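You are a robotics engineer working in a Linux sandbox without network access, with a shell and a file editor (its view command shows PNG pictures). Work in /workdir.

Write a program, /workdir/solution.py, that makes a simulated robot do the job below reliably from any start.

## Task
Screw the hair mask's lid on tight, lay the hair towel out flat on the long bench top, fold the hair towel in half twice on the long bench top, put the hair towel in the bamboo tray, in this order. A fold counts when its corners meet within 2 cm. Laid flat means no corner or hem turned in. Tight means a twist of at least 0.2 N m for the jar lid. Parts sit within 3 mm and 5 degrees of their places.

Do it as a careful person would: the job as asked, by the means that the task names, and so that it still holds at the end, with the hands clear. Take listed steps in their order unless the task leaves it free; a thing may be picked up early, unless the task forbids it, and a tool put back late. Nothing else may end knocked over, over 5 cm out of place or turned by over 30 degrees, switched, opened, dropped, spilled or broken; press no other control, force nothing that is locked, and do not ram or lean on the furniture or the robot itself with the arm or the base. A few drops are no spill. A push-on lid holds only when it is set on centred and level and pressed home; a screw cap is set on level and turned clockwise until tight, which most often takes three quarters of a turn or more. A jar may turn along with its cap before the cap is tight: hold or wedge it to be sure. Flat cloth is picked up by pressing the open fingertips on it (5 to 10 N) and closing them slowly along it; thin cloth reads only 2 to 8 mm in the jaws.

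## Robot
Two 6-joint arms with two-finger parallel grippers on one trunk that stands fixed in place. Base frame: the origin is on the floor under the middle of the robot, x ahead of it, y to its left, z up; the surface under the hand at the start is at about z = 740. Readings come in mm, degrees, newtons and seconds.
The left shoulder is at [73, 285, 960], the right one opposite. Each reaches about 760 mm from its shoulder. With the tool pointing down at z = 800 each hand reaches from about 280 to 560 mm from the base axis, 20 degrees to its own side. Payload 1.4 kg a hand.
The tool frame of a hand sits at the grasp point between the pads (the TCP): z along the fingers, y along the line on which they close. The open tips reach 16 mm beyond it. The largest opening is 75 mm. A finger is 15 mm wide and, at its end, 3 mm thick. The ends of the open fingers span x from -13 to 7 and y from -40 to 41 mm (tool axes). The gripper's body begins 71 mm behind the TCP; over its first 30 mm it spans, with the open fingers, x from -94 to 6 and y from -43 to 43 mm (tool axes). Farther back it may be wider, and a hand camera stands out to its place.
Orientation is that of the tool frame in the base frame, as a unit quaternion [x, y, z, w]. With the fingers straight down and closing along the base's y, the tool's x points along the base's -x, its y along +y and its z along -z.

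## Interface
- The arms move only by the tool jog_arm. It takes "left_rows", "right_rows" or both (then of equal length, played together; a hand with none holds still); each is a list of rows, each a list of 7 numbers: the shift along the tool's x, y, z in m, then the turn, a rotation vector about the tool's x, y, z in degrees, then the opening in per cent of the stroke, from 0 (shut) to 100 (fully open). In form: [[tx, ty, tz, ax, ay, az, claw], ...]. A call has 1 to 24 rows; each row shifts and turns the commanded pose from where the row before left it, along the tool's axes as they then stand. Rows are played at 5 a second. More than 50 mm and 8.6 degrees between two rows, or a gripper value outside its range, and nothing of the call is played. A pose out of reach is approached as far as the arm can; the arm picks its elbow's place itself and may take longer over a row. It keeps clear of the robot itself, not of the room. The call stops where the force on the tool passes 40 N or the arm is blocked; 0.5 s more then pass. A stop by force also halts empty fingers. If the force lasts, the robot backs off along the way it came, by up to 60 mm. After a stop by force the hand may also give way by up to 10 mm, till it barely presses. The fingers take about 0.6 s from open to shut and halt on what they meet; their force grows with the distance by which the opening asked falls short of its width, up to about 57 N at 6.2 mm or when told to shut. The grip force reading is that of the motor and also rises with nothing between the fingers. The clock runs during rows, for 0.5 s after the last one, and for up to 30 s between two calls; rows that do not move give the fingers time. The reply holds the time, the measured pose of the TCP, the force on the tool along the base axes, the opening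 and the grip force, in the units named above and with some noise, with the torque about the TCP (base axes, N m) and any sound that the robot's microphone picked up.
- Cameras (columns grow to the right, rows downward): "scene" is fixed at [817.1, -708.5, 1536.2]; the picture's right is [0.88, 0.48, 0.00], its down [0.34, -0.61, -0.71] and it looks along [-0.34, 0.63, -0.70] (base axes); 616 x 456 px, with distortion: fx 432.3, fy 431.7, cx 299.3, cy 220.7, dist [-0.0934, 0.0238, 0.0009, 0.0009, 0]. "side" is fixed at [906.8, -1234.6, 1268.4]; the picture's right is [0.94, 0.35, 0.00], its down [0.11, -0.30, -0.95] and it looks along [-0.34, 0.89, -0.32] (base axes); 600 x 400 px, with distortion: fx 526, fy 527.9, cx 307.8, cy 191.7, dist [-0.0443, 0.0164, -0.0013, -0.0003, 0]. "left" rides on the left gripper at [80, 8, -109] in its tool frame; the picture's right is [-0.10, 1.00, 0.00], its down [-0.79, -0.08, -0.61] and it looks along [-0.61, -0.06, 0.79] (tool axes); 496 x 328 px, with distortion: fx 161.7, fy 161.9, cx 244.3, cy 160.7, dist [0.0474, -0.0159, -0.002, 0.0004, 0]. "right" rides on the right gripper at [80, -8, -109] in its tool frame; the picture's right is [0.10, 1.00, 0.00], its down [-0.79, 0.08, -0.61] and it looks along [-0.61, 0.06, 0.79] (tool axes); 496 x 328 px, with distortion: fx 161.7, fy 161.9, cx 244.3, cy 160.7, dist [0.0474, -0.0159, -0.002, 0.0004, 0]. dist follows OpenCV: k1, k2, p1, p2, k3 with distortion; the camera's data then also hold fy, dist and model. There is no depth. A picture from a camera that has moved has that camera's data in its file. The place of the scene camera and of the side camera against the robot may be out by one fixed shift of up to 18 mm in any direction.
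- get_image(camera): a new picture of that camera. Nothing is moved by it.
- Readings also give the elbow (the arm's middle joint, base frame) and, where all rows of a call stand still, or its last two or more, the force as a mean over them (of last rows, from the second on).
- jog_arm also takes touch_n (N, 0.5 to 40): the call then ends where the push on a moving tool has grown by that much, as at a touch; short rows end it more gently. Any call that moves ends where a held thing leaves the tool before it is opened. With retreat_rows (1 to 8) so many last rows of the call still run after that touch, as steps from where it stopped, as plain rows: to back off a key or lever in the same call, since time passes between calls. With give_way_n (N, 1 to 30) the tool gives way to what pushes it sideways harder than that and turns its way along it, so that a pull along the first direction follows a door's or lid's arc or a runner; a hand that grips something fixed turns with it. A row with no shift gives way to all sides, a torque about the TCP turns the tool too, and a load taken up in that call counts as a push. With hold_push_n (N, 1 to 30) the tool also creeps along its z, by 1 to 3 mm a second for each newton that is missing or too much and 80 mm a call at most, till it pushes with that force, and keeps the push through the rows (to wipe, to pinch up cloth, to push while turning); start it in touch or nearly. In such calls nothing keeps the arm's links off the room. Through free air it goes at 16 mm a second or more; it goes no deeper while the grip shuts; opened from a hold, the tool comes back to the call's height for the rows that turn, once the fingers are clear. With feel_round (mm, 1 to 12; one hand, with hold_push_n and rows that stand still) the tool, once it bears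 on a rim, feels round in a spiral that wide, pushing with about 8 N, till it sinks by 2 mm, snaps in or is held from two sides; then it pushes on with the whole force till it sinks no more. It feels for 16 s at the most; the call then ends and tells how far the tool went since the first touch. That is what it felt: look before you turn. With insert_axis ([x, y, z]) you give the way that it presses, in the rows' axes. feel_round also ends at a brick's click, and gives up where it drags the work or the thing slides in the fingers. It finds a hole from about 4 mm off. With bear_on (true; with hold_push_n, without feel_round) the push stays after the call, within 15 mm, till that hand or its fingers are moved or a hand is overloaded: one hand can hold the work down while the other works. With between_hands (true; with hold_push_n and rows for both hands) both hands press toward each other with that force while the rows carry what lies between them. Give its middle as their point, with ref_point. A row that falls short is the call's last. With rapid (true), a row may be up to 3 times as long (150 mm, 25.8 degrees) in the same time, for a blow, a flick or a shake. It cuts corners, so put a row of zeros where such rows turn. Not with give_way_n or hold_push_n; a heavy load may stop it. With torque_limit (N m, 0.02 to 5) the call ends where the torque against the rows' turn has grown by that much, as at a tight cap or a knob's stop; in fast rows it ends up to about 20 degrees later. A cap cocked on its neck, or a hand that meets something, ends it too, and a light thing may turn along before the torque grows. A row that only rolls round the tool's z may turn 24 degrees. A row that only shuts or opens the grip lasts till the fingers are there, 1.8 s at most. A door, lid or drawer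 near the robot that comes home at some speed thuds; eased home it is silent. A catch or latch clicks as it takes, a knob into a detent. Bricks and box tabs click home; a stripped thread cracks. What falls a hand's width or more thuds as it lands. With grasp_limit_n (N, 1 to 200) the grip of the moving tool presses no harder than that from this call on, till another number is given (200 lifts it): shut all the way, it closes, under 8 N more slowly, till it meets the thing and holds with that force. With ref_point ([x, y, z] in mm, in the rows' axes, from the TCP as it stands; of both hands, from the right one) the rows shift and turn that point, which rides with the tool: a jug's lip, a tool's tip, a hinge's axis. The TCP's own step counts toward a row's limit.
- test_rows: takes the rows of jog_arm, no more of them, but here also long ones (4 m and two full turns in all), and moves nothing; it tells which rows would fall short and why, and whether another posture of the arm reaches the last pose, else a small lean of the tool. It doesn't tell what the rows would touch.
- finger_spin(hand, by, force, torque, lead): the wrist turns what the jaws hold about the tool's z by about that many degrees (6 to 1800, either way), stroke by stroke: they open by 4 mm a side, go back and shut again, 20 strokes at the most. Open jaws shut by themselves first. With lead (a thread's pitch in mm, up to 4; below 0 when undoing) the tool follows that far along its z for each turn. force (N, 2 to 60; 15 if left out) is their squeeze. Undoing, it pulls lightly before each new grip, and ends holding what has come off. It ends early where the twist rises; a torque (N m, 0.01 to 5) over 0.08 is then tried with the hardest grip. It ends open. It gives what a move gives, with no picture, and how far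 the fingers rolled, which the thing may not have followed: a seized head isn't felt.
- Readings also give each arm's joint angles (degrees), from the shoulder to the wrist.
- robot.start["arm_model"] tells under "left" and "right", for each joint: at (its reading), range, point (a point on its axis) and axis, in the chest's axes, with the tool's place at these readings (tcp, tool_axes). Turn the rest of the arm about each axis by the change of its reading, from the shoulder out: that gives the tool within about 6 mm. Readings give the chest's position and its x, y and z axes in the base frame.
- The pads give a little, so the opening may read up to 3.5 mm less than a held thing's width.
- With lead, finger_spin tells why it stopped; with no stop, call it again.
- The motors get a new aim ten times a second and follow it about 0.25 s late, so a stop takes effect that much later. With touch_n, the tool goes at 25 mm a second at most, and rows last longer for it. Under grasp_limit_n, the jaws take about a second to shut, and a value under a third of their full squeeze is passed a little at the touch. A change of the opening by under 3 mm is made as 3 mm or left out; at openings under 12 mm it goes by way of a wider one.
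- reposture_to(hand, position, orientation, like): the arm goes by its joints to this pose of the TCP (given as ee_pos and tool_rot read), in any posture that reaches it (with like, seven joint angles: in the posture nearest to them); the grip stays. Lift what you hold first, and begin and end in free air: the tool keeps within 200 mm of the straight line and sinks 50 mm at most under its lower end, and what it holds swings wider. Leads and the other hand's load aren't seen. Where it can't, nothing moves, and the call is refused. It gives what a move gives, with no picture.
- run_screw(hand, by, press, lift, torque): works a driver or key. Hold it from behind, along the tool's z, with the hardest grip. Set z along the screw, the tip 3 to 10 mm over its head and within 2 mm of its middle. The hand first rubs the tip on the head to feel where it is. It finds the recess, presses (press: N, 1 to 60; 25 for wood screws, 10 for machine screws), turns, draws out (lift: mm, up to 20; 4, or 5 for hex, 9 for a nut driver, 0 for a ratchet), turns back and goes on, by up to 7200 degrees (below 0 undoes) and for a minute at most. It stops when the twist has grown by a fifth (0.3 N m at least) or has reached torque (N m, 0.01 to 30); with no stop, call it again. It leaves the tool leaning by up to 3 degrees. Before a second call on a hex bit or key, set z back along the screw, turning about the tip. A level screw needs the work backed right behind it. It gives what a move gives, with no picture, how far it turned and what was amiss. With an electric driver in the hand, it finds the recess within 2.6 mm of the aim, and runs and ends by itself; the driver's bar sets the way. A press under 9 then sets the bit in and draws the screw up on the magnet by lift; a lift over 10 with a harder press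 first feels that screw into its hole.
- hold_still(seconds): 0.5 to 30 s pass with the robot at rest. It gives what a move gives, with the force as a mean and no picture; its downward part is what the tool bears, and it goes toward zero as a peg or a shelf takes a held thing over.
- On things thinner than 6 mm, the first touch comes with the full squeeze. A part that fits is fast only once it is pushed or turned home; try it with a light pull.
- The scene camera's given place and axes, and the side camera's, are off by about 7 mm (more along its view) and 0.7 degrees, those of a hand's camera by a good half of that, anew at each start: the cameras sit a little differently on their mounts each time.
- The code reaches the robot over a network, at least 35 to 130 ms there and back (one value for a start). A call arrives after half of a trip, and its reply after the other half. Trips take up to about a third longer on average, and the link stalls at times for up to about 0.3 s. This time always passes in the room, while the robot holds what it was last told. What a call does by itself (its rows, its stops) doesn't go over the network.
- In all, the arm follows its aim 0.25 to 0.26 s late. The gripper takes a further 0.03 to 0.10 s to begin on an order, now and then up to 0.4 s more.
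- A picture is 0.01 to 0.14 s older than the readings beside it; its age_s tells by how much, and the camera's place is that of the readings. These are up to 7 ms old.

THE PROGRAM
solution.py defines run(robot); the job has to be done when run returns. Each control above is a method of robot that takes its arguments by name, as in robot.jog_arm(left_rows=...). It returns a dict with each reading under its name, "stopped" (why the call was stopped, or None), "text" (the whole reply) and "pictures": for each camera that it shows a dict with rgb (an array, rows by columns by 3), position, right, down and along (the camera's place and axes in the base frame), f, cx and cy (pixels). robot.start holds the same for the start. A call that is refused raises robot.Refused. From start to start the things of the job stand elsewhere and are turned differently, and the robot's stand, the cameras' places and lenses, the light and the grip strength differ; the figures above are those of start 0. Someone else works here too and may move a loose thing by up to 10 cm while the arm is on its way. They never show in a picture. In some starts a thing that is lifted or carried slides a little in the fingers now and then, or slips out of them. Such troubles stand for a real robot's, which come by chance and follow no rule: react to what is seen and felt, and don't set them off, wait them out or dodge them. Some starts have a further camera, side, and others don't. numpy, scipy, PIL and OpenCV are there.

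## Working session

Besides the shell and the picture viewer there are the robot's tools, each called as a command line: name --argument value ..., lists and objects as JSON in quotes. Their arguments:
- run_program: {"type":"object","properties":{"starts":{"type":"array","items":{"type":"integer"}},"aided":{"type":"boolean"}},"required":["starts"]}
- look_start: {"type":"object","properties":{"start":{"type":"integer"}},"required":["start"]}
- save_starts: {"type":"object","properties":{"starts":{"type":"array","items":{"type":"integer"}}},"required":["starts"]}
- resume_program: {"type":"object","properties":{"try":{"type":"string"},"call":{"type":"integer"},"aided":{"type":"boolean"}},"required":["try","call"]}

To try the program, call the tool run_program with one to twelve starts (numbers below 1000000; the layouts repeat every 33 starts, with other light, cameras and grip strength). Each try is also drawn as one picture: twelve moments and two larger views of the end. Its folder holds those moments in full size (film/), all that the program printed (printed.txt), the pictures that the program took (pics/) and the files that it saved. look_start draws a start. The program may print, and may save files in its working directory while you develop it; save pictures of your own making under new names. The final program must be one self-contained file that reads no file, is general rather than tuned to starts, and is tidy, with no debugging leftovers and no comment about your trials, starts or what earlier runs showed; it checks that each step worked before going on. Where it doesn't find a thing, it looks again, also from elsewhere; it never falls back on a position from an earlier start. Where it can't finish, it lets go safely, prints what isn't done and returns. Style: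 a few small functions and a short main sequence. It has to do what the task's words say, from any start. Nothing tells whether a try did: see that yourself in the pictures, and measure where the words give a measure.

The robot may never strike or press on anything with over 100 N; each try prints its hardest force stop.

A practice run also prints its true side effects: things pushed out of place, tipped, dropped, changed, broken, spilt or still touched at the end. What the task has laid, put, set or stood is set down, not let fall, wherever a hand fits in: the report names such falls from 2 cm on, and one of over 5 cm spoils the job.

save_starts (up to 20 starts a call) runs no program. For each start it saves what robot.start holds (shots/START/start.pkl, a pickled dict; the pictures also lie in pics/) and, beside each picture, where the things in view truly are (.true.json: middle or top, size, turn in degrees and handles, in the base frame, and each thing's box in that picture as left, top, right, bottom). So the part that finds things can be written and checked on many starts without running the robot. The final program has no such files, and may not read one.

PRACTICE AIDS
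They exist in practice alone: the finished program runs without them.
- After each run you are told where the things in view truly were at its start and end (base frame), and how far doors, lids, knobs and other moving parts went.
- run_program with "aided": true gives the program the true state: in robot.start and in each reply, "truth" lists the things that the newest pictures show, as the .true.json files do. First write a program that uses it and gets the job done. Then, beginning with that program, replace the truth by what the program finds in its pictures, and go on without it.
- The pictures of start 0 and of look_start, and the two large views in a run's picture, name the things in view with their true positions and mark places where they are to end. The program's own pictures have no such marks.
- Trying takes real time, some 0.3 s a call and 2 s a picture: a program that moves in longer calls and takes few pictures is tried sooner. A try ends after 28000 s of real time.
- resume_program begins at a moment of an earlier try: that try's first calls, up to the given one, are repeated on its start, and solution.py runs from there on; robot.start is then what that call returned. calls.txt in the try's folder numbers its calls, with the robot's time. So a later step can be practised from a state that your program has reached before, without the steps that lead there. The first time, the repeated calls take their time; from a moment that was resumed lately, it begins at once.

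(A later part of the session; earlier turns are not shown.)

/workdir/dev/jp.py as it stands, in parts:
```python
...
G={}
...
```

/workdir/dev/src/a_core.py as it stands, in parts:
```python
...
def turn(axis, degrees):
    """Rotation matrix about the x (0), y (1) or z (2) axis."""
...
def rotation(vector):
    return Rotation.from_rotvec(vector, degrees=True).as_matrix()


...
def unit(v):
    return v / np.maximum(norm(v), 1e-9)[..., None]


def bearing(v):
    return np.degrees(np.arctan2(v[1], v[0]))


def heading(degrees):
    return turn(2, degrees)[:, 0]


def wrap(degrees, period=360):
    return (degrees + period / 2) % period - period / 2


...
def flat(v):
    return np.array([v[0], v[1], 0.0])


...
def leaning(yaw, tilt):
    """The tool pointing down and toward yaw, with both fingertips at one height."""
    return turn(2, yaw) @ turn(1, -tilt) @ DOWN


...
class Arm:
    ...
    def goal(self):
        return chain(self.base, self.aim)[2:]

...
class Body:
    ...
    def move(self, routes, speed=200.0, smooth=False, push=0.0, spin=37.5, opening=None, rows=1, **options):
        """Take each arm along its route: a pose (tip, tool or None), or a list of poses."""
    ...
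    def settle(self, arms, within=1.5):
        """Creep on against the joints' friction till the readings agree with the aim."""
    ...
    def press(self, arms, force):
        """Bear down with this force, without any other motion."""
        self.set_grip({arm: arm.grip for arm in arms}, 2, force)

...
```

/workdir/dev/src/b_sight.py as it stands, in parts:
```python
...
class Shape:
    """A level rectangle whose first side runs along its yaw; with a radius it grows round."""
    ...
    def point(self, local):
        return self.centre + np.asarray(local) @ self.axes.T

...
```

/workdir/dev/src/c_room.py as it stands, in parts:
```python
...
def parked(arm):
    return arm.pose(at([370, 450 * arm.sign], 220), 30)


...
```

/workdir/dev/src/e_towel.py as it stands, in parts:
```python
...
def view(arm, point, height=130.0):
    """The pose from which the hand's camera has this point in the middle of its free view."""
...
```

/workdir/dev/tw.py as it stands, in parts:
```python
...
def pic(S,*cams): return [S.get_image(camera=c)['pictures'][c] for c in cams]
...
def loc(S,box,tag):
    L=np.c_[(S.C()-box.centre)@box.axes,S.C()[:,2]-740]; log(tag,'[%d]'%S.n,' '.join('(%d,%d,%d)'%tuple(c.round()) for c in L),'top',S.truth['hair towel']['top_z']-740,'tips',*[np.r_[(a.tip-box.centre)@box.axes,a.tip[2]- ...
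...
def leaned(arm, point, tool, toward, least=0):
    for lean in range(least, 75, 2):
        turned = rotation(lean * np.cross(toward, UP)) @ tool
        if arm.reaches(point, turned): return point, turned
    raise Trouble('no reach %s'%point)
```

```bash
cd /workdir; cat dev/tw.py; echo -----; cat dev/dv.py; echo -----; cat dev/jp.py; echo ----; cat dev/ld.py; echo ----; cat dev/lg.sh; cat dev/mp.py; cat dev/ms.py; cat dev/dry.py; cat dev/fake.py
```

```text
from jp import *
import copy
def P(*x): return np.array(x,float)
def boot(robot,fresh=False):
    """Room, from a cached survey where there is one"""
    S=Spy(robot); G['S']=S
    f='/workdir/dev/cache/%d.pkl'%startno()
    if not S.start.get('pictures') or 'left' not in S.start['pictures'] or 'right' not in S.start['pictures'] or 'left_ee_pos' not in S.start:
        r=S.hold_still(seconds=0.5); S.start=dict(r,pictures={c:S.get_image(camera=c)['pictures'][c] for c in ('scene','left','right')})
    room=Room(S)
    if os.path.exists(f) and not fresh:
        D=pickle.load(open(f,'rb'))
        for a in room.body.arms: a.offset=D['off'][a.name]
        room.body.update(room.body.reply)
        for a in room.body.arms: a.rest()
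        for n,c in room.cameras.items(): c.error,c.wood,c.light=D['cam'][n]
        for k in('bench','tray','board','heap'): setattr(room,k,Shape(*D[k]))
    else:
        room.survey(); save(room)
    return S,room,room.body
def save(room):
    D=dict(off={a.name:a.offset for a in room.body.arms},cam={n:(c.error,c.wood,c.light) for n,c in room.cameras.items()})
    for k in('bench','tray','board','heap'): s=getattr(room,k); D[k]=(s.centre,s.yaw,s.size,s.height)
    pickle.dump(D,open('/workdir/dev/cache/%d.pkl'%startno(),'wb'))
def pic(S,*cams): return [S.get_image(camera=c)['pictures'][c] for c in cams]
def ends(S):
    """corners as far-left, far-right, near-left, near-right of a roughly flat towel"""
    C=S.C(); pairs=sorted([(0,3),(1,2)],key=lambda p:-C[list(p),0].sum())
    return [k for p in pairs for k in sorted(p,key=lambda k:-C[k,1])]
def tpinch(b,T,opening=37,push=7,rows=8,h=50):
    """T: arm->(point,tool)"""
    for a in T: a.grip=opening
    b.move({a:(at(p,h),R) for a,(p,R) in T.items()})
    b.move({a:(p+UP*(8*np.sin(np.radians(tilt_of(R)))+5),R) for a,(p,R) in T.items()},speed=100)
    b.settle(list(T))
    b.set_grip({a:opening for a in T},2,push); b.set_grip({a:0 for a in T},rows,push)
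def guard(job):
    def run(robot):
        try: job(*boot(robot))
        except Exception:
            import traceback; log('ERROR',*[l.strip()[-90:] for l in traceback.format_exc().split('\n') if 'File' in l or ': ' in l][-4:])
    return run
def runno(): return int(os.getcwd().split('/')[-1].split('_')[0])
def cbox(S,yaw):
    C=S.C(); return boxed(C,yaw)
def pairs(S,box,tag):
    """long-fold corner offsets in the box's frame: top minus bottom"""
    C=S.C(); out=[]
    for i,j in ((0,1),(2,3)):
        lo,hi=sorted((i,j),key=lambda k:C[k,2]); out.append('%s z%.0f'%(((C[hi]-C[lo])@box.axes).round(),C[hi,2]-740))
    t=S.truth['hair towel']; log(tag,'[%d]'%S.n,*out,'open',t['lies_open'],'top',t['top_z']-740)
def side_places(room,box,v):
    """pinch places on the short hems, v from the middle, by each hand's own picture"""
    b=room.body; out={}
    b.move({a:view(a,box.point([0,200*a.sign]),200) for a in b.arms})
    for a in b.arms:
        pt=Patch(room,[room.look(a.name)],box.point([0,200*a.sign]),200,4)
        L=(pt.points-box.centre)@box.axes; end=L[:,1]*a.sign; m=end>np.percentile(end,99)-60
        lo,hi=L[m,0].min(),L[m,0].max(); mid=(lo+hi)/2; u=end[abs(L[:,0]-mid-v)<10].max()
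        C=(G['S'].C()-box.centre)@box.axes; C=C[C[:,1]*a.sign>0]
        log('side',a.name,'%.0f %.0f u %.0f'%(lo,hi,u),'true',np.sort(C[:,0]).round(),C[:,1].round())
        out[a]=box.point([mid+v,(u-27)*a.sign])
    return out
def tsheet(S,yaw=15):
    """true frame of a flat towel"""
    C=S.C(); u=(C[0]+C[1]-C[2]-C[3]); u=u*np.sign(u[1]); return Shape(C.mean(0),bearing(u)-90,(WIDTH,LENGTH))
def way(b,box,half,yaw,*stops):
    return {a:[a.pose(at(box.point([x,half*a.sign]),h),0,yaw=yaw) for x,h in stops] for a in b.arms}
def loc(S,box,tag):
    L=np.c_[(S.C()-box.centre)@box.axes,S.C()[:,2]-740]; log(tag,'[%d]'%S.n,' '.join('(%d,%d,%d)'%tuple(c.round()) for c in L),'top',S.truth['hair towel']['top_z']-740,'tips',*[np.r_[(a.tip-box.centre)@box.axes,a.tip[2]-740,a.gap].round() for a in G['b'].arms])
def rolled(a,p,yaw,pitch=0): return a.pose(p,pitch,np.clip(wrap(yaw-bearing(p-a.base)),-100,100))
def way(b,box,half,yaw,*stops):
    return {a:[rolled(a,at(box.point([x,half*a.sign]),h),yaw) for x,h in stops] for a in b.arms}
def end_corners(room,a,box):
    """the two corners at this hand's end, by its own picture, in the box's frame"""
    p=room.look(a.name); pt=Patch(room,[p],box.point([0,200*a.sign]),200,4)
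    L=(pt.points-box.centre)@box.axes*[1,a.sign]; end=np.percentile(L[:,1],99.5); m=L[:,1]>end-40
    lo,hi=np.percentile(L[m,0],[0.3,99.7]); mid=(lo+hi)/2
    side=[L[(abs(L[:,0]-mid-k*50)<15),1].max() for k in(-1,1)]
    C=(G['S'].C()-box.centre)@box.axes; C=C[C[:,1]*a.sign>0]
    log('  end',a.name,'%.0f %.0f mid %.1f u'%(lo,hi,mid),np.round(side),'true',np.sort(C[:,0]).round(),C[:,1].round())
    return mid,np.mean(side)
def rolled(a,p,yaw,pitch=0):
    """jaws across the yaw as nearly as the roll allows"""
    for tilt in sorted(range(-20,90),key=lambda t:abs(t-pitch)):
        roll=0
        for _ in range(4): roll=np.clip(roll+wrap(yaw-yaw_of(a.posed(p,tilt,0,roll))),-111,111)
        tool=a.posed(p,tilt,0,roll)
        if a.reaches(p,tool): return p,tool
    raise Trouble('no reach %s'%p)
def way(b,box,half,*stops):
    return {a:[rolled(a,at(box.point([x,half*a.sign]),h),box.yaw-90*a.sign) for x,h in stops] for a in b.arms}
def swung(b,box,half,tools,*stops):
    out={}
    for a in b.arms:
        out[a]=[]
        for x,h,lean in stops:
            p=at(box.point([x,half*a.sign]),h)
            for extra in range(0,60,2):
                tool=rotation(-(lean+extra)*box.axes[:,1])@tools[a]
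                if a.reaches(p,tool): break
            else: raise Trouble('no reach %s %s'%(a.name,(x,h,lean)))
            out[a].append((p,tool))
    return out
def swing1(a,box,tool,axis,*stops):
    """stops: x,y,h,lean about the box's axis"""
    out=[]
    for x,y,h,lean in stops:
        p=at(box.point([x,y]),h)
        for extra in range(0,60,2):
            t=rotation(lean*box.axes[:,axis]); t=rotation(-extra*(t@tool)[:,1])@t@tool
            if a.reaches(p,t): break
        else: raise Trouble('no reach %s %s'%(a.name,(x,y,h,lean)))
        if extra: log('  extra',extra,x,y,h)
        out.append((p,t))
    return {a:out}
def strip_box(S):
    C=S.C(); u=(C[0]+C[1]-C[2]-C[3]); u=u*np.sign(u[1]); yaw=bearing(u)-90
    return Shape(C.mean(0)-62*heading(yaw),yaw,(124,LENGTH))
def seen(room,a,box,tag=''):
    pt=Patch(room,[room.look(a.name)],box.centre,260,6); L=(pt.points-box.centre)@box.axes
    m=abs(L[:,0])<30; c=abs(L[:,1])<60
    log('  seen',tag,'u',L[m,1].min().round(),L[m,1].max().round(),'v',L[c,0].min().round(),L[c,0].max().round()); return (L[c,0].min()+L[c,0].max())/2,(L[m,1].min()+L[m,1].max())/2
def leaned(arm, point, tool, toward, least=0):
    for lean in range(least, 75, 2):
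        turned = rotation(lean * np.cross(toward, UP)) @ tool
        if arm.reaches(point, turned): return point, turned
    raise Trouble('no reach %s'%point)
-----
"""development harness: loads src pieces, logs to a file, keeps truth"""
import glob,os,sys,time,pickle
for _f in sorted(glob.glob('/workdir/dev/src/*.py')):
    exec(compile(open(_f).read(),_f,'exec'))
np.set_printoptions(precision=1,suppress=True,linewidth=220)
def startno(): return int(os.getcwd().split('start')[-1].split('_')[0])
_log=[None]
def log(*a):
    if _log[0] is None: _log[0]=open('log.txt','a')
    print(*a,file=_log[0],flush=True)
class Spy:
    def __init__(s,robot):
        s.r=robot; s.start=robot.start; s.Refused=robot.Refused; s.truth={}; s.n=0; s.last=0; s.t=0; s.note(robot.start); s.t0=time.time()
    def note(s,r):
        if 'time_s' not in r and 'pictures' not in r: return r
        for t in r.get('truth') or []: s.truth[t['name']]=t
        s.t=r.get('time_s',s.t)
        if r.get('stopped'): log('   STOP',s.n,r['stopped'][:80])
        for line in (r.get('text') or '').split('\n'):
            m=re.search(r'(\w+) hand out of reach[^(]*\((.*?);',line)
            if m and (m.group(1),m.group(2)[6:])!=getattr(s,'last',0): log('   SHORT',s.n,*m.groups())
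            if m: s.last=(m.group(1),m.group(2)[6:])
        for k in r:
            if 'sound' in k or 'short' in k or 'heard' in k: log('   NOTE',s.n,k,r[k])
        return r
    def __getattr__(s,k):
        def f(**a):
            s.n+=1; return s.note(getattr(s.r,k)(**a))
        return f
    def T(s,n): return np.array(s.truth[n]['centre'])
    def C(s): return np.array(s.truth['hair towel']['own_corners'])
    def tw(s,tag=''):
        t=s.truth['hair towel']; log('%s [%d t%.0f r%.0f]'%(tag,s.n,s.t,time.time()-s.t0),'towel',' '.join('(%d,%d,%d)'%(c[0],c[1],c[2]-740) for c in t['own_corners']),t['lies_open'],'top',t['top_z']-740)
-----
from dv import *
import dv
N={JAR:'hair mask jar',LID:'jar lid'}
G={}
def ERR(t,s): return None if s is None or s is False else (s-G['S'].T(N[t]))[:2]
def REL(tag,a,t):
    S=G['S']; T=S.truth[N[t]]; log(tag,t.name,'gap',a.gap,'obj-tip',S.T(N[t])-a.tip,'tilt',T['tilt'],'tip',a.tip-[0,0,740],'miss',a.tip-a.goal()[0])
dv.ERR=ERR; dv.REL=REL
def LJ(tag,a,more=''):
    S=G['S']; j,l=S.truth['hair mask jar'],S.truth['jar lid']
    log(tag,'[%d]'%S.n,'lid-jar',S.T('jar lid')-S.T('hair mask jar'),'tilts',l['tilt'],j['tilt'],'yaws',l['yaw'],j['yaw'],'jar-tip',(j['centre']-a.tip)[:2],'tip',a.tip-[0,0,740],'roll %.1f'%a.q[5],'Tz %.2f'%a.torque[2],'gap',a.gap,more)
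dv.LJ=LJ
def NEAR(p):
    C=G['S'].C(); i=norm((C-p)[:,:2]).argmin(); return 'corner %d off %s z %.0f'%(i,(C[i]-p)[:2],C[i,2]-740)
def TW(tag): G['S'].tw(tag)
dv.NEAR=NEAR; dv.TW=TW
----
"""offline: a Room with the cached calibration, and the pictures of a run"""
import sys; sys.path.insert(0,'/workdir/dev')
from dv import *; import dv,json
from PIL import Image
dv.log=lambda *a:print(*a)
dv.TW=dv.NEAR=lambda *a:''
def room_of(start,cache=None):
    class R: pass
    r=R(); r.start=pickle.load(open('/workdir/shots/%d/start.pkl'%start,'rb')) if os.path.exists('/workdir/shots/%d'%start) else pickle.load(open('/workdir/shots/0/start.pkl','rb'))
    room=Room(r); D=pickle.load(open(cache or '/workdir/dev/cache/%d.pkl'%start,'rb'))
    for a in room.body.arms: a.offset=D['off'][a.name]
    for n,c in room.cameras.items():
        if n in D['cam']: c.error,c.wood,c.light=D['cam'][n]
    for k in('bench','tray','board','heap'): setattr(room,k,Shape(*D[k]))
    room.places[JAR]=np.array([250,-560,740.])
    return room
def load(room,f):
    d=json.load(open(f[:-4]+'.json')); d['rgb']=np.array(Image.open(f).convert('RGB'))
    return Picture(room.cameras[f[:-4].split('_')[-1]],d)
def files(run,start,pat): return sorted(glob.glob('/workdir/runs/%03d_start%d/pics/*%s.png'%(run,start,pat)))
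def ortho(p,centre,half,step=1.5,h=5):
    g=grid(centre,half,step,h); return np.nan_to_num(p.colours(p.pixels(g)))[::-1,::-1]
def sheet(ims,k,f='/tmp/a.png'):
    ims=[np.clip(i,0,255).astype(np.uint8) for i in ims]; ims=[np.dstack([i]*3) if i.ndim==2 else i for i in ims]
    while len(ims)%k: ims.append(ims[0]*0)
    Image.fromarray(np.vstack([np.hstack(ims[i:i+k]) for i in range(0,len(ims),k)])).save(f)
----
#!/bin/bash
# lg.sh RUN [grep pattern]
for d in /workdir/runs/$(printf %03d $1)_*; do echo "== ${d##*_}"; grep -E "${2:-.}" $d/log.txt | cut -c1-${3:-200}; done
import sys,glob,cv2,numpy as np
import os; os.path.exists("/tmp/a.png") and os.remove("/tmp/a.png")
# mp.py RUNDIR width cols pattern [slice] [crop x0,y0,x1,y1]
run,w,k,pat=sys.argv[1],int(sys.argv[2]),int(sys.argv[3]),sys.argv[4]
fs=sorted(f for d in glob.glob('/workdir/runs/'+run) for p in pat.split(',') for f in glob.glob(d+'/pics/*'+p+'.png'))
if len(sys.argv)>5: fs=eval('fs[%s]'%sys.argv[5]) if ':' in sys.argv[5] else [fs[int(i)] for i in sys.argv[5].split(',')]
T=[]
for f in fs:
    im=cv2.imread(f); im=np.clip(im*max(1,min(2.0,200/np.percentile(im,97))),0,255).astype(np.uint8)
    if len(sys.argv)>6: a,b,c,d=map(int,sys.argv[6].split(',')); im=im[b:d,a:c]
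    h=T[0].shape[0] if T else w*im.shape[0]//im.shape[1]
    im=cv2.resize(im,(w,h),interpolation=cv2.INTER_AREA); cv2.putText(im,f.split('start')[-1].replace('/pics/',' ')[:-4],(4,12),0,0.4,(0,255,255),1); T.append(im)
while len(T)%k: T.append(T[0]*0)
cv2.imwrite('/tmp/a.png',np.vstack([np.hstack(T[i:i+k]) for i in range(0,len(T),k)]))
import sys,glob,cv2,numpy as np
sys.path.insert(0,'/workdir')
# ms.py run width pat:idx ... ; one row per start, chosen pictures
rows=[];w=int(sys.argv[2])
for run in sorted(glob.glob('/workdir/runs/%03d_*'%int(sys.argv[1]))):
    row=[]
    for spec in sys.argv[3:]:
        pat,i=spec.split(':'); fs=sorted(glob.glob(run+'/pics/*'+pat+'.png') if '/' not in pat else glob.glob(run+'/'+pat))
        c=np.zeros((w*2//3,w,3),np.uint8)
        if -len(fs)<=int(i)<len(fs):
            im=cv2.imread(fs[int(i)]); g=min(2.0,200/np.percentile(im,97)); im=np.clip(im*max(g,1),0,255).astype(np.uint8)
            s=min(w/im.shape[1],c.shape[0]/im.shape[0]); im=cv2.resize(im,None,fx=s,fy=s,interpolation=cv2.INTER_AREA); c[:im.shape[0],:im.shape[1]]=im[:c.shape[0],:w]
            cv2.putText(c,run.split('start')[-1]+' '+fs[int(i)].split('/')[-1][:-4],(4,14),0,0.45,(0,255,255),1)
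        row.append(c)
    rows.append(np.hstack(row))
if len(sys.argv)==4:
    k=1600//w
    while len(rows)%k: rows.append(rows[0]*0)
    rows=[np.hstack(rows[i:i+k]) for i in range(0,len(rows),k)]
cv2.imwrite('/tmp/a.png',np.vstack(rows))
"""dry run of solution.py on the kinematic stand-in: dry.py RUN START CALL_PICS  (corners given)"""
import sys,os; sys.path.insert(0,'/workdir/dev'); sys.path.insert(0,'/workdir')
import tw; from tw import *; from fake import Fake; import ld
st=int(sys.argv[1]); C=eval(sys.argv[2]); os.makedirs('/tmp/0_start%d'%st,exist_ok=True); os.chdir('/tmp/0_start%d'%st)
start=pickle.load(open('/workdir/shots/%d/start.pkl'%st,'rb')); start['truth']=[dict(name='hair towel',own_corners=C,top_z=746,lies_open=1)]
tw.end_corners=lambda room,a,box:(0,218); tw.seen=lambda *a:(0,0); tw.log=print
import solution; F=Fake(start); F.hold=4; solution.run(F); print('t',F.t)
"""kinematic stand-in for the robot: replays pictures, to catch plain errors and reach failures"""
from dv import *
class Fake:
    class Refused(Exception): pass
    def __init__(s,start):
        s.start=start; s.r={k:v for k,v in start.items() if k!='pictures'}; s.r['stopped']=None; s.r['text']=''; s.t=0
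    def jog_arm(s,left_rows=None,right_rows=None,**k):
        if left_rows and right_rows: assert len(left_rows)==len(right_rows)
        for n,rows in(('left',left_rows),('right',right_rows)):
            if not rows: continue
            assert len(rows)<=24
            p=np.array(s.r[n+'_ee_pos']); R=Rotation.from_quat(s.r[n+'_tool_rot']).as_matrix()
            for r in rows: p=p+R@r[:3]*1000; R=R@rotation(r[3:6])
            s.r[n+'_ee_pos']=p; s.r[n+'_tool_rot']=Rotation.from_matrix(R).as_quat(); s.r[n+'_finger_gap']=max(r[6]*.75,s.hold)
        s.r['stopped']='torque' if 'torque_limit' in k else None; s.r['right_wrist_torque']=[0,0,.7]; s.t+=len(left_rows or right_rows)/5+.6; s.r['time_s']=s.t
        return dict(s.r)
    hold=56
    def hold_still(s,seconds): return dict(s.r)
    def get_image(s,camera): return {'pictures':{camera:s.start['pictures'][camera]}}
    def test_rows(s,**k): return {'text':''}
```

```bash
cd /workdir; for r in 029 039 041 042 043; do echo "=== $r"; cat runs/${r}_start13/solution.py; done; cat dev/job_jar.py; ls runs
```

```text
=== 029
import sys; sys.path.insert(0,'/workdir/dev')
from tw import *
@guard
def run(S,room,b):
    room.places[JAR]=P(250,-560,740); site=find_site(room); log('site',site.centre,site.yaw)
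    hold_diagonal(room,site); lay_flaps(b,site); sh=spread(room,site); log('FLAT',S.n,sh is not None)
    if sh:
        fold_long(room,sh.box); log('FOLD1',S.n)
        b.move({a:view(a,sh.box.point([-70,170*a.sign]),170) for a in b.arms}); pic(S,'left','right'); S.tw('end')
=== 039
import sys; sys.path.insert(0,'/workdir/dev')
from tw import *
@guard
def run(S,room,b):
    G['b']=b; box=tsheet(S); yaw=box.yaw-90; loc(S,box,'start')
    for a in b.arms: a.grip=40
    b.move({a:(at(box.point([0,200*a.sign]),40),level_jaws(a,box.point([0,200*a.sign]),yaw)) for a in b.arms})
    E={a:end_corners(room,a,box) for a in b.arms}
    pinch(b,{a:(box.point([E[a][0]+1,(E[a][1]-12)*a.sign]),yaw,np.zeros(3)) for a in b.arms},40); loc(S,box,'pinched'); E={a:end_corners(room,a,box) for a in b.arms}
    h=(b.left.tip-b.right.tip)@box.axes[:,1]/2+3; T={a:a.goal()[1] for a in b.arms}
    b.move(swung(b,box,h,T,(0,50,0),(20,150,15),(90,150,25)),smooth=True,speed=120); pic(S,'left','right'); loc(S,box,'up')
    b.move(swung(b,box,h,T,(80,132,25),(-20,100,40)),speed=100); pic(S,'left','right'); loc(S,box,'brushed')
    b.move(swung(b,box,h,T,(-60,70,45),(-100,25,45),(-120,16,45)),speed=100); b.settle(b.arms); pic(S,'left','right'); loc(S,box,'over')
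    b.set_grip({a:22 for a in b.arms},4); b.move({a:(a.goal()[0]-55*a.goal()[1][:,2],None) for a in b.arms},speed=100); pic(S,'left','right'); loc(S,box,'open')
    a=b.right
    b.move({b.left:parked(b.left),a:a.pose(at(box.point([-65,0]),120),0,yaw=box.yaw)},spin=42); pic(S,'right'); loc(S,box,'ready')
=== 041
import sys; sys.path.insert(0,'/workdir/dev')
from tw import *
@guard
def run(S,room,b):
    G['b']=b; box=strip_box(S); loc(S,box,'start'); a=b.right; a.grip=60
    T=rotation(7*box.axes[:,0])@leaning(box.yaw,24); Q=lambda y,h,x=8: (at(box.point([x,y]),h),T)
    b.move({a:[Q(-150,80),Q(-210,40),Q(-210,16)]},smooth=True); b.settle([a],2.5)
    b.move({a:Q(-210,7)},speed=25,push=7); pic(S,'right'); loc(S,box,'down')
    b.move({a:Q(-186,7)},push=7,opening=0,rows=10); b.press([a],7); pic(S,'right'); loc(S,box,'pinched')
    b.move({a:[Q(-180,30),Q(-140,90),Q(0,150)]},smooth=True,speed=120); pic(S,'right','scene'); loc(S,box,'up')
    T=leaning(box.yaw,24)
    b.move({a:[Q(120,100),Q(170,45),Q(185,22)]},smooth=True,speed=120); b.settle([a]); pic(S,'right'); loc(S,box,'over')
    b.set_grip({a:50},6); pic(S,'right'); loc(S,box,'open')
    b.move({a:Q(185,80)},speed=100); pic(S,'right'); loc(S,box,'risen')
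    b.move({a:view(a,box.point([0,110]),140)}); pic(S,'right','scene'); loc(S,box,'end')
=== 042
import sys; sys.path.insert(0,'/workdir/dev')
from tw import *
@guard
def run(S,room,b):
    G['b']=b; box=Shape(S.C().mean(0),14); box=Shape(box.point([-62,0]),14); loc(S,box,'start'); a=b.left; a.grip=68
    b.move({b.right:parked(b.right)})
    T=rotation(-9*box.axes[:,0])@leaning(box.yaw,0); Q=lambda y,h,x=8: (at(box.point([x,y]),h),T)
    b.move({a:[Q(0,120),Q(-10,50),Q(-10,26)]},smooth=True); b.settle([a],2.5)
    b.move({a:Q(-10,9)},speed=25,push=7); pic(S,'left'); loc(S,box,'down')
    b.move({a:Q(-34,9)},push=7,opening=0,rows=10); b.press([a],7); pic(S,'left'); loc(S,box,'pinched')
    r=lambda p:unit(flat(p-a.base))
    b.move({a:[Q(-36,30)]+[leaned(a,*Q(y,h),r(box.centre)) for y,h in((-50,120),(-70,265))]},smooth=True,speed=120); pic(S,'left','scene'); loc(S,box,'up')
    tray=room.tray; d=heading(wrap(tray.yaw,180)); T2=turn(2,wrap(bearing(d)-box.yaw-90))@T; box=Shape(tray.centre+111*d,bearing(d)-90)
    W=lambda s,h: leaned(a,at(box.point([8,s]),h),T2,d)
    b.move({a:W(-235,265)},smooth=True,speed=120); pic(S,'left','scene'); loc(S,box,'above')
    b.move({a:[W(-235,215),W(-170,188),W(-90,108),W(-45,36),W(-28,18)]},smooth=True,speed=100); b.settle([a]); pic(S,'left'); loc(S,box,'over')
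    b.move({a:W(-10,16)},opening=50,rows=6); pic(S,'left'); loc(S,box,'open')
    b.move({a:W(-10,90)},speed=100); pic(S,'left'); loc(S,box,'risen')
    b.move({a:view(a,tray.centre,160)}); pic(S,'left','scene'); loc(S,box,'end')
=== 043
import sys; sys.path.insert(0,'/workdir/dev')
from tw import *
@guard
def run(S,room,b):
    G['b']=b; box=Shape(S.C().mean(0),14); box=Shape(box.point([-62,0]),14); loc(S,box,'start'); a=b.left; a.grip=62
    b.move({b.right:parked(b.right)})
    T=rotation(-20*box.axes[:,0])@leaning(box.yaw,0); Q=lambda y,h,x=8: (at(box.point([x,y]),h),T)
    b.move({a:[Q(0,120),Q(-12,50),Q(-12,26)]},smooth=True); b.settle([a],2.5)
    b.move({a:Q(-12,11)},speed=25,push=5); pic(S,'left'); loc(S,box,'down')
    b.move({a:Q(-36,3)},push=5,opening=0,rows=10); b.press([a],5); pic(S,'left'); loc(S,box,'pinched')
    r=lambda p:unit(flat(p-a.base))
    b.move({a:[Q(-36,30)]+[leaned(a,*Q(y,h),r(box.centre)) for y,h in((-50,120),(-70,265))]},smooth=True,speed=120); pic(S,'left','scene'); loc(S,box,'up')
    tray=room.tray; d=heading(wrap(tray.yaw,180)); T2=turn(2,wrap(bearing(d)-box.yaw-90))@T; box=Shape(tray.centre+111*d,bearing(d)-90)
    W=lambda s,h: leaned(a,at(box.point([8,s]),h),T2,d)
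    b.move({a:W(-235,265)},smooth=True,speed=120); pic(S,'left','scene'); loc(S,box,'above')
    b.move({a:[W(-235,215),W(-170,188),W(-90,108),W(-45,36),W(-28,18)]},smooth=True,speed=100); b.settle([a]); pic(S,'left'); loc(S,box,'over')
    b.move({a:W(-10,16)},opening=50,rows=6); pic(S,'left'); loc(S,box,'open')
    b.move({a:W(-10,90)},speed=100); pic(S,'left'); loc(S,box,'risen')
    b.move({a:view(a,tray.centre,160)}); pic(S,'left','scene'); loc(S,box,'end')
import sys; sys.path.insert(0,'/workdir/dev')
from jp import *
def job(S):
    room=Room(S); b=room.body; L,R=b.arms; room.survey()
    log('survey',S.t,R.offset,L.offset,room.places[JAR],room.places[LID])
    close_jar(room); LJ('end',R); log('time',S.t)
def run(robot):
    S=Spy(robot); G['S']=S
    try: job(S)
    except Exception as e:
        import traceback; log(traceback.format_exc())
003_start0
004_start0
005_start0
006_start0
006_start11
006_start18
006_start3
007_start11
007_start22
007_start3
008_start16
008_start2
009_start11
009_start24
009_start29
009_start3
010_start0
010_start1
010_start21
010_start5
011_start0
011_start21
011_start23
011_start24
011_start5
011_start7
012_start1
012_start19
012_start24
012_start28
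013_start1
013_start15
013_start24
013_start28
014_start1
014_start15
014_start24
014_start28
015_start1
016_start10
016_start14
016_start17
016_start2
016_start20
016_start26
016_start6
016_start7
017_start10
017_start20
017_start6
017_start7
018_start10
018_start20
018_start6
018_start7
019_start0
019_start10
019_start13
019_start22
019_start28
019_start9
020_start10
020_start22
020_start28
020_start9
021_start0
022_start10
022_start22
022_start24
022_start28
023_start1
024_start1
025_start13
025_start15
025_start5
025_start7
026_start13
026_start14
026_start15
026_start5
027_start1
027_start13
027_start14
027_start15
027_start5
027_start7
028_start13
028_start14
028_start15
028_start5
029_start13
029_start16
029_start23
029_start24
029_start28
030_start13
031_start13
032_start13
033_start13
034_start13
035_start13
036_start13
037_start13
038_start13
039_start13
040_start13
041_start13
042_start13
043_start13
```

```bash
cd /workdir; for r in 41 42 43; do dev/lg.sh $r . 220; done; ls runs/043_start13/pics | tail -12; python dev/mp.py '043_start13' 500 3 left -7:
```

```text
== start13
start [4] (70,219,3) (54,214,9) (65,-215,9) (59,-218,5) top 22.0 tips [ 23. 592. 219.  22.] [  1.  -9. 123.  21.]
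down [11] (70,219,3) (54,214,9) (64,-214,9) (58,-218,5) top 22.0 tips [ 24. 592. 219.  22.] [  -1. -208.    7.   60.]
pinched [14] (72,209,3) (56,205,9) (59,-220,13) (49,-225,3) top 24.0 tips [ 24. 592. 220.  22.] [   1. -191.    7.    9.]
up [17] (72,209,3) (56,205,9) (64,-25,147) (45,-38,130) top 158.0 tips [ 24. 593. 220.  22.] [  5.   2. 145.   7.]
over [23] (76,214,3) (58,212,9) (71,170,37) (55,147,30) top 52.0 tips [ 24. 593. 220.  22.] [  8. 186.  23.   8.]
open [25] (72,208,3) (55,205,8) (70,210,11) (54,152,47) top 50.0 tips [ 24. 593. 220.  22.] [  8. 190.  19.  50.]
risen [27] (74,208,3) (56,205,9) (73,211,11) (69,204,18) top 38.0 tips [ 24. 593. 220.  22.] [  4. 188.  74.  50.]
end [30] (74,208,3) (56,205,9) (73,211,11) (69,204,18) top 38.0 tips [ 25. 593. 220.  22.] [  4. 112. 137.  50.]
== start13
start [4] (68,1,3) (50,-1,9) (67,4,11) (63,-4,18) top 38.0 tips [ 24. 386. 220.  22.] [ -4. -94. 137.  50.]
down [11] (67,2,3) (50,0,9) (66,4,12) (61,-3,19) top 38.0 tips [ 4. -1.  4. 68.] [-200. -491.  223.   50.]
pinched [14] (65,7,3) (40,1,7) (57,2,13) (54,-12,47) top 51.0 tips [  3. -23.   8.   9.] [-200. -491.  224.   50.]
up [17] (79,-43,86) (34,-46,239) (59,-46,257) (53,-52,290) top 290.0 tips [  9. -70. 255.   8.] [-200. -492.  224.   50.]
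above [21] (73,-219,92) (32,-209,250) (61,-213,270) (54,-232,296) top 296.0 tips [  10. -237.  264.    8.] [756. -26. 224.  50.]
over [26] (92,-134,8) (14,-33,7) (57,-5,22) (50,-17,54) top 54.0 tips [  8. -29.  18.   8.] [756. -26. 224.  50.]
open [28] (93,-136,8) (14,-43,6) (61,-6,8) (50,-1,24) top 41.0 tips [ 10. -16.  12.  50.] [756. -26. 225.  50.]
risen [30] (93,-136,8) (14,-44,8) (65,-4,8) (52,2,15) top 41.0 tips [ 11. -12.  85.  50.] [756. -26. 225.  50.]
end [33] (93,-136,8) (14,-44,8) (65,-4,8) (52,2,15) top 41.0 tips [ -4. -93. 156.  50.] [756. -26. 225.  50.]
== start13
start [4] (68,1,3) (50,-1,9) (67,4,11) (63,-4,18) top 38.0 tips [ 24. 386. 220.  22.] [ -4. -94. 137.  50.]
down [9] (67,2,3) (50,0,9) (66,4,11) (62,-3,18) top 38.0 tips [ 1. -3.  7. 62.] [-201. -491.  223.   50.]
pinched [12] (64,2,6) (49,-3,11) (68,-1,20) (63,-10,34) top 45.0 tips [  7. -28.   9.   9.] [-200. -491.  224.   50.]
up [15] (62,-32,250) (49,-44,252) (67,-44,264) (62,-52,277) top 279.0 tips [  6. -68. 255.   9.] [-200. -492.  224.   50.]
above [19] (73,-250,88) (51,-216,259) (73,-220,270) (61,-233,283) top 286.0 tips [  10. -237.  264.    8.] [756. -26. 224.  50.]
over [23] (95,-159,9) (47,-12,11) (69,-13,25) (56,-18,44) top 48.0 tips [  9. -27.  17.   8.] [756. -26. 224.  50.]
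open [25] (96,-160,9) (48,-16,8) (69,-10,8) (59,-6,18) top 39.0 tips [ 11. -14.  12.  50.] [756. -26. 224.  50.]
risen [27] (96,-160,9) (49,-15,8) (69,-10,8) (62,-7,18) top 39.0 tips [  8. -13.  85.  50.] [756. -26. 224.  50.]
end [30] (96,-160,9) (49,-15,8) (69,-10,8) (62,-7,18) top 39.0 tips [ -2. -91. 156.  50.] [756. -25. 225.  50.]
196_scene.json
196_scene.png
200_left.json
200_left.png
202_left.json
202_left.png
204_left.json
204_left.png
207_left.json
207_left.png
208_scene.json
208_scene.png
```

View /tmp/a.png

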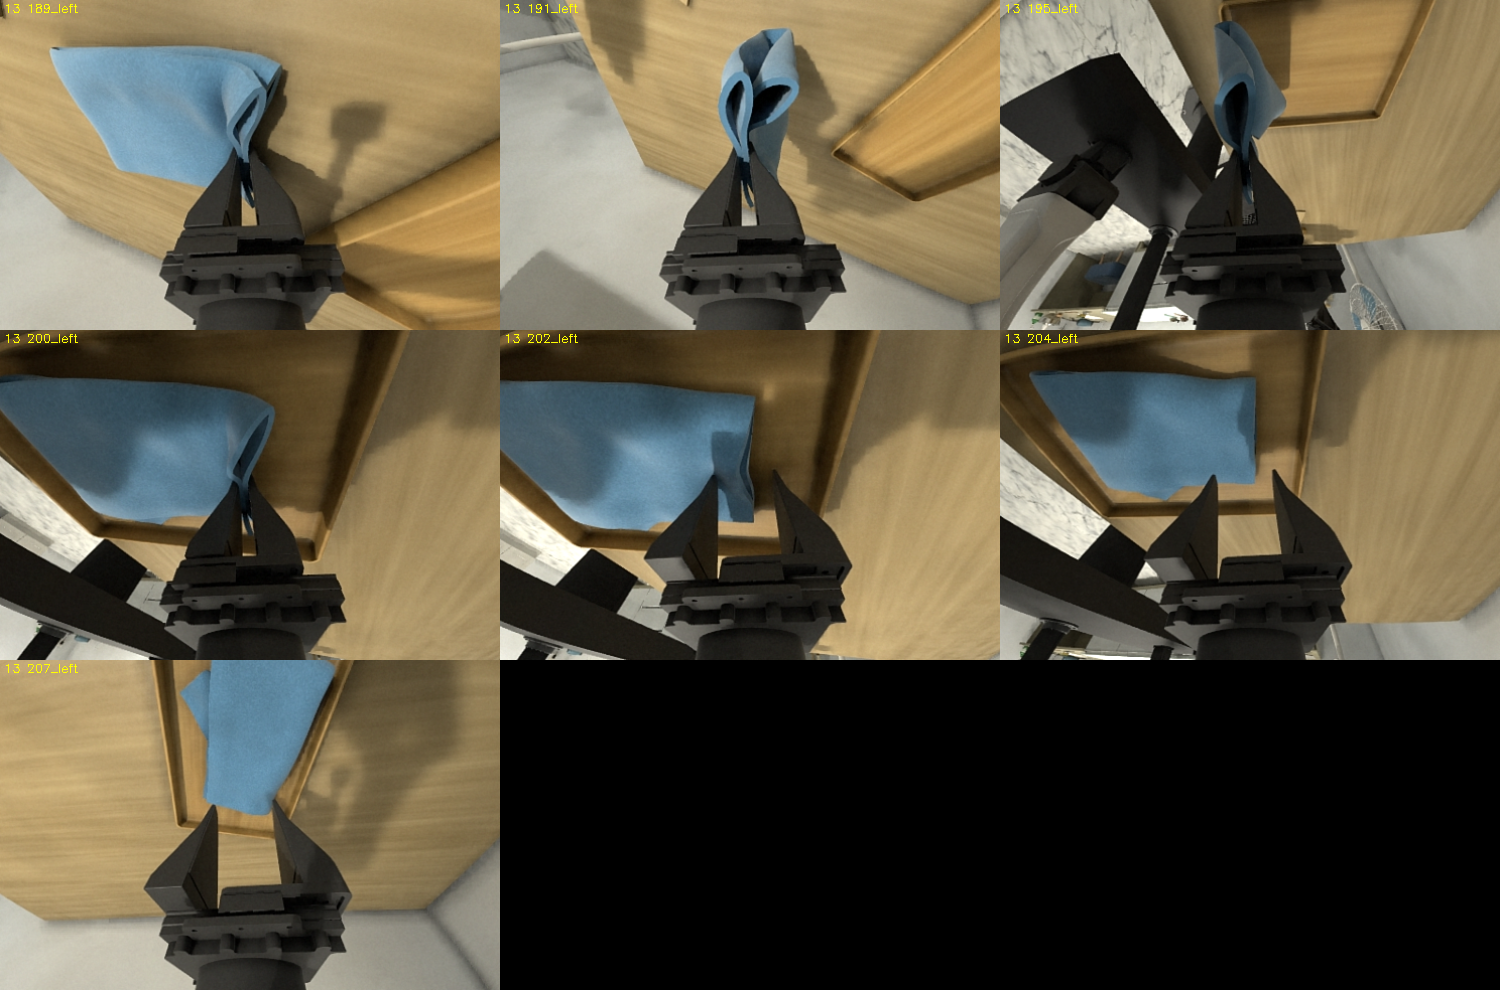

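```bash
cd /workdir; cat > solution.py <<'E'
import sys; sys.path.insert(0,'/workdir/dev')
from tw import *
@guard
def run(S,room,b):
    G['b']=b; box=Shape(S.C().mean(0),14); box=Shape(box.point([-62,0]),14); loc(S,box,'start'); a=b.left; a.grip=75
    b.move({b.right:parked(b.right)})
    T0=leaning(box.yaw,0); inner=-62
    def Z(gap,h,lean):
        T=rotation(-lean*box.axes[:,0])@T0
        return at(box.point([10,inner]),h)+gap/2*T[:,1],T
    b.move({a:[Z(75,120,9),Z(75,60,9),Z(75,34,9)]},smooth=True); b.settle([a],2.0)
    b.move({a:Z(75,10,9)},speed=25,push=6); pic(S,'left'); loc(S,box,'down')
    for gap,lean,g in((50,13,50),(32,20,32),(18,30,0)):
        b.move({a:Z(gap,10,lean)},push=6,opening=g,rows=5); pic(S,'left'); loc(S,box,'closing')
    b.press([a],5); T=a.goal()[1]; Q=lambda y,h,x=10: (at(box.point([x,y]),h),T)
    r=lambda p:unit(flat(p-a.base))
    b.move({a:[Q(-56,30)]+[leaned(a,*Q(y,h),r(box.centre)) for y,h in((-70,120),(-90,235))]},smooth=True,speed=120); pic(S,'left','scene'); loc(S,box,'up')
    tray=room.tray; d=heading(wrap(tray.yaw,180)); T2=turn(2,wrap(bearing(d)-box.yaw-90))@T; box=Shape(tray.centre+111*d,bearing(d)-90)
    W=lambda s,h: leaned(a,at(box.point([8,s]),h),T2,d)
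    b.move({a:W(-235,235)},smooth=True,speed=120); pic(S,'left','scene'); loc(S,box,'above')
    b.move({a:[W(-235,187),W(-180,160),W(-110,95),W(-70,36),W(-55,20)]},smooth=True,speed=100); b.settle([a]); pic(S,'left'); loc(S,box,'over')
    b.move({a:W(-28,20)},opening=70,rows=8); pic(S,'left'); loc(S,box,'open')
    b.move({a:W(-28,90)},speed=100); pic(S,'left'); loc(S,box,'risen')
    b.move({a:view(a,tray.centre,160)}); pic(S,'left','scene'); loc(S,box,'end')
E
python dev/dry.py 13 '[[470,-20,743],[455,-25,749],[468,-18,751],[465,-25,758]]' 2>&1 | tail -3 | cut -c1-200; sed -n 1,3p runs/041_start13/log.txt | cut -c1-100; grep -c . runs/041_start13/calls.txt
```

```text
risen [32] (311,-34,3) (319,-47,9) (309,-37,11) (317,-38,18) top 6 tips [  7. -29.  93.  70.] [753. -28. 221.  75.]
end [35] (311,-34,3) (319,-47,9) (309,-37,11) (317,-38,18) top 6 tips [ -6. -89. 163.  70.] [753. -28. 221.  75.]
t 42.999999999999986
start [4] (70,219,3) (54,214,9) (65,-215,9) (59,-218,5) top 22.0 tips [ 23. 592. 219.  22.] [  1.  -
down [11] (70,219,3) (54,214,9) (64,-214,9) (58,-218,5) top 22.0 tips [ 24. 592. 219.  22.] [  -1. -
pinched [14] (72,209,3) (56,205,9) (59,-220,13) (49,-225,3) top 24.0 tips [ 24. 592. 220.  22.] [   
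144
```

resume_program --try "runs/041_start13" --call 144 --aided true

```text
start 13: the program ran to its end; ended at 247 s after 37 calls; force stops 0; side effects: none; picture: runs/044_start13/film.png
truly, at the start (base frame, mm): hair mask jar middle [363.0, -487.0, 768.0], turned 156.0 degrees; jar lid middle [368.0, -353.0, 753.0], turned -7.0 degrees; hair towel middle [632.0, -355.0, 760.0], its own corners [[559.0, -262.0, 743.0], [686.0, -261.0, 743.0], [757.0, -326.0, 752.0], [597.0, -461.0, 750.0]], 28% lying open; long bench top top [635.0, 135.0, 740.0], turned -90.0 degrees; towel basket top [472.0, 290.0, 745.0], turned -104.0 degrees; jar board middle [343.0, -277.0, 744.0], turned -111.0 degrees; bamboo tray middle [472.0, 290.0, 755.0], turned -104.0 degrees
truly, at the end (base frame, mm): hair mask jar middle [363.0, -487.0, 768.0], turned 156.0 degrees; jar lid middle [368.0, -354.0, 753.0], turned -7.0 degrees; hair towel middle [479.0, 295.0, 758.0], its own corners [[565.0, 211.0, 748.0], [563.0, 229.0, 753.0], [573.0, 213.0, 751.0], [569.0, 220.0, 763.0]], 25% lying open; long bench top top [635.0, 135.0, 740.0], turned -90.0 degrees; towel basket top [472.0, 290.0, 745.0], turned -104.0 degrees; bamboo tray middle [472.0, 290.0, 755.0], turned -104.0 degrees; jar board middle [343.0, -277.0, 744.0], turned -111.0 degrees
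```

```bash
cd /workdir; dev/lg.sh 44 . 140; python dev/mp.py '044_start13' 500 3 left -10:
```

```text
== start13
start [4] (68,1,3) (50,-1,9) (67,4,11) (63,-4,18) top 38.0 tips [ 24. 386. 220.  22.] [ -4. -94. 137.  50.]
down [11] (67,2,3) (50,0,9) (66,4,10) (61,-4,18) top 37.0 tips [  6. -18.   4.  74.] [-201. -492.  222.   50.]
closing [13] (67,3,3) (49,-1,8) (64,2,9) (60,-4,21) top 41.0 tips [  5. -31.   4.  49.] [-201. -492.  222.   50.]
closing [15] (63,-6,4) (48,-14,11) (63,-9,19) (54,-14,48) top 52.0 tips [  6. -41.   4.  32.] [-201. -492.  222.   50.]
closing [17] (63,-28,4) (48,-32,16) (62,-28,22) (54,-16,53) top 57.0 tips [  5. -49.  10.  12.] [-201. -492.  222.   50.]
up [21] (66,-70,227) (50,-72,239) (65,-69,245) (56,-56,276) top 277.0 tips [  8. -90. 236.  12.] [-201. -492.  223.   50.]
above [25] (61,-214,228) (45,-223,241) (61,-223,255) (47,-225,283) top 283.0 tips [  10. -236.  234.   11.] [756. -27. 223.  50.]
over [30] (57,-31,19) (42,-39,30) (58,-39,44) (44,-35,73) top 73.0 tips [  9. -55.  21.  11.] [757. -26. 224.  50.]
open [32] (63,2,8) (47,-4,13) (58,10,15) (53,4,24) top 43.0 tips [ 11. -31.  15.  70.] [757. -26. 224.  50.]
risen [34] (64,2,8) (47,-4,13) (60,9,11) (54,4,23) top 42.0 tips [ 11. -29.  83.  70.] [757. -26. 224.  50.]
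end [37] (64,2,8) (47,-4,13) (60,9,11) (54,4,23) top 42.0 tips [ -4. -93. 157.  70.] [757. -26. 224.  50.]
```

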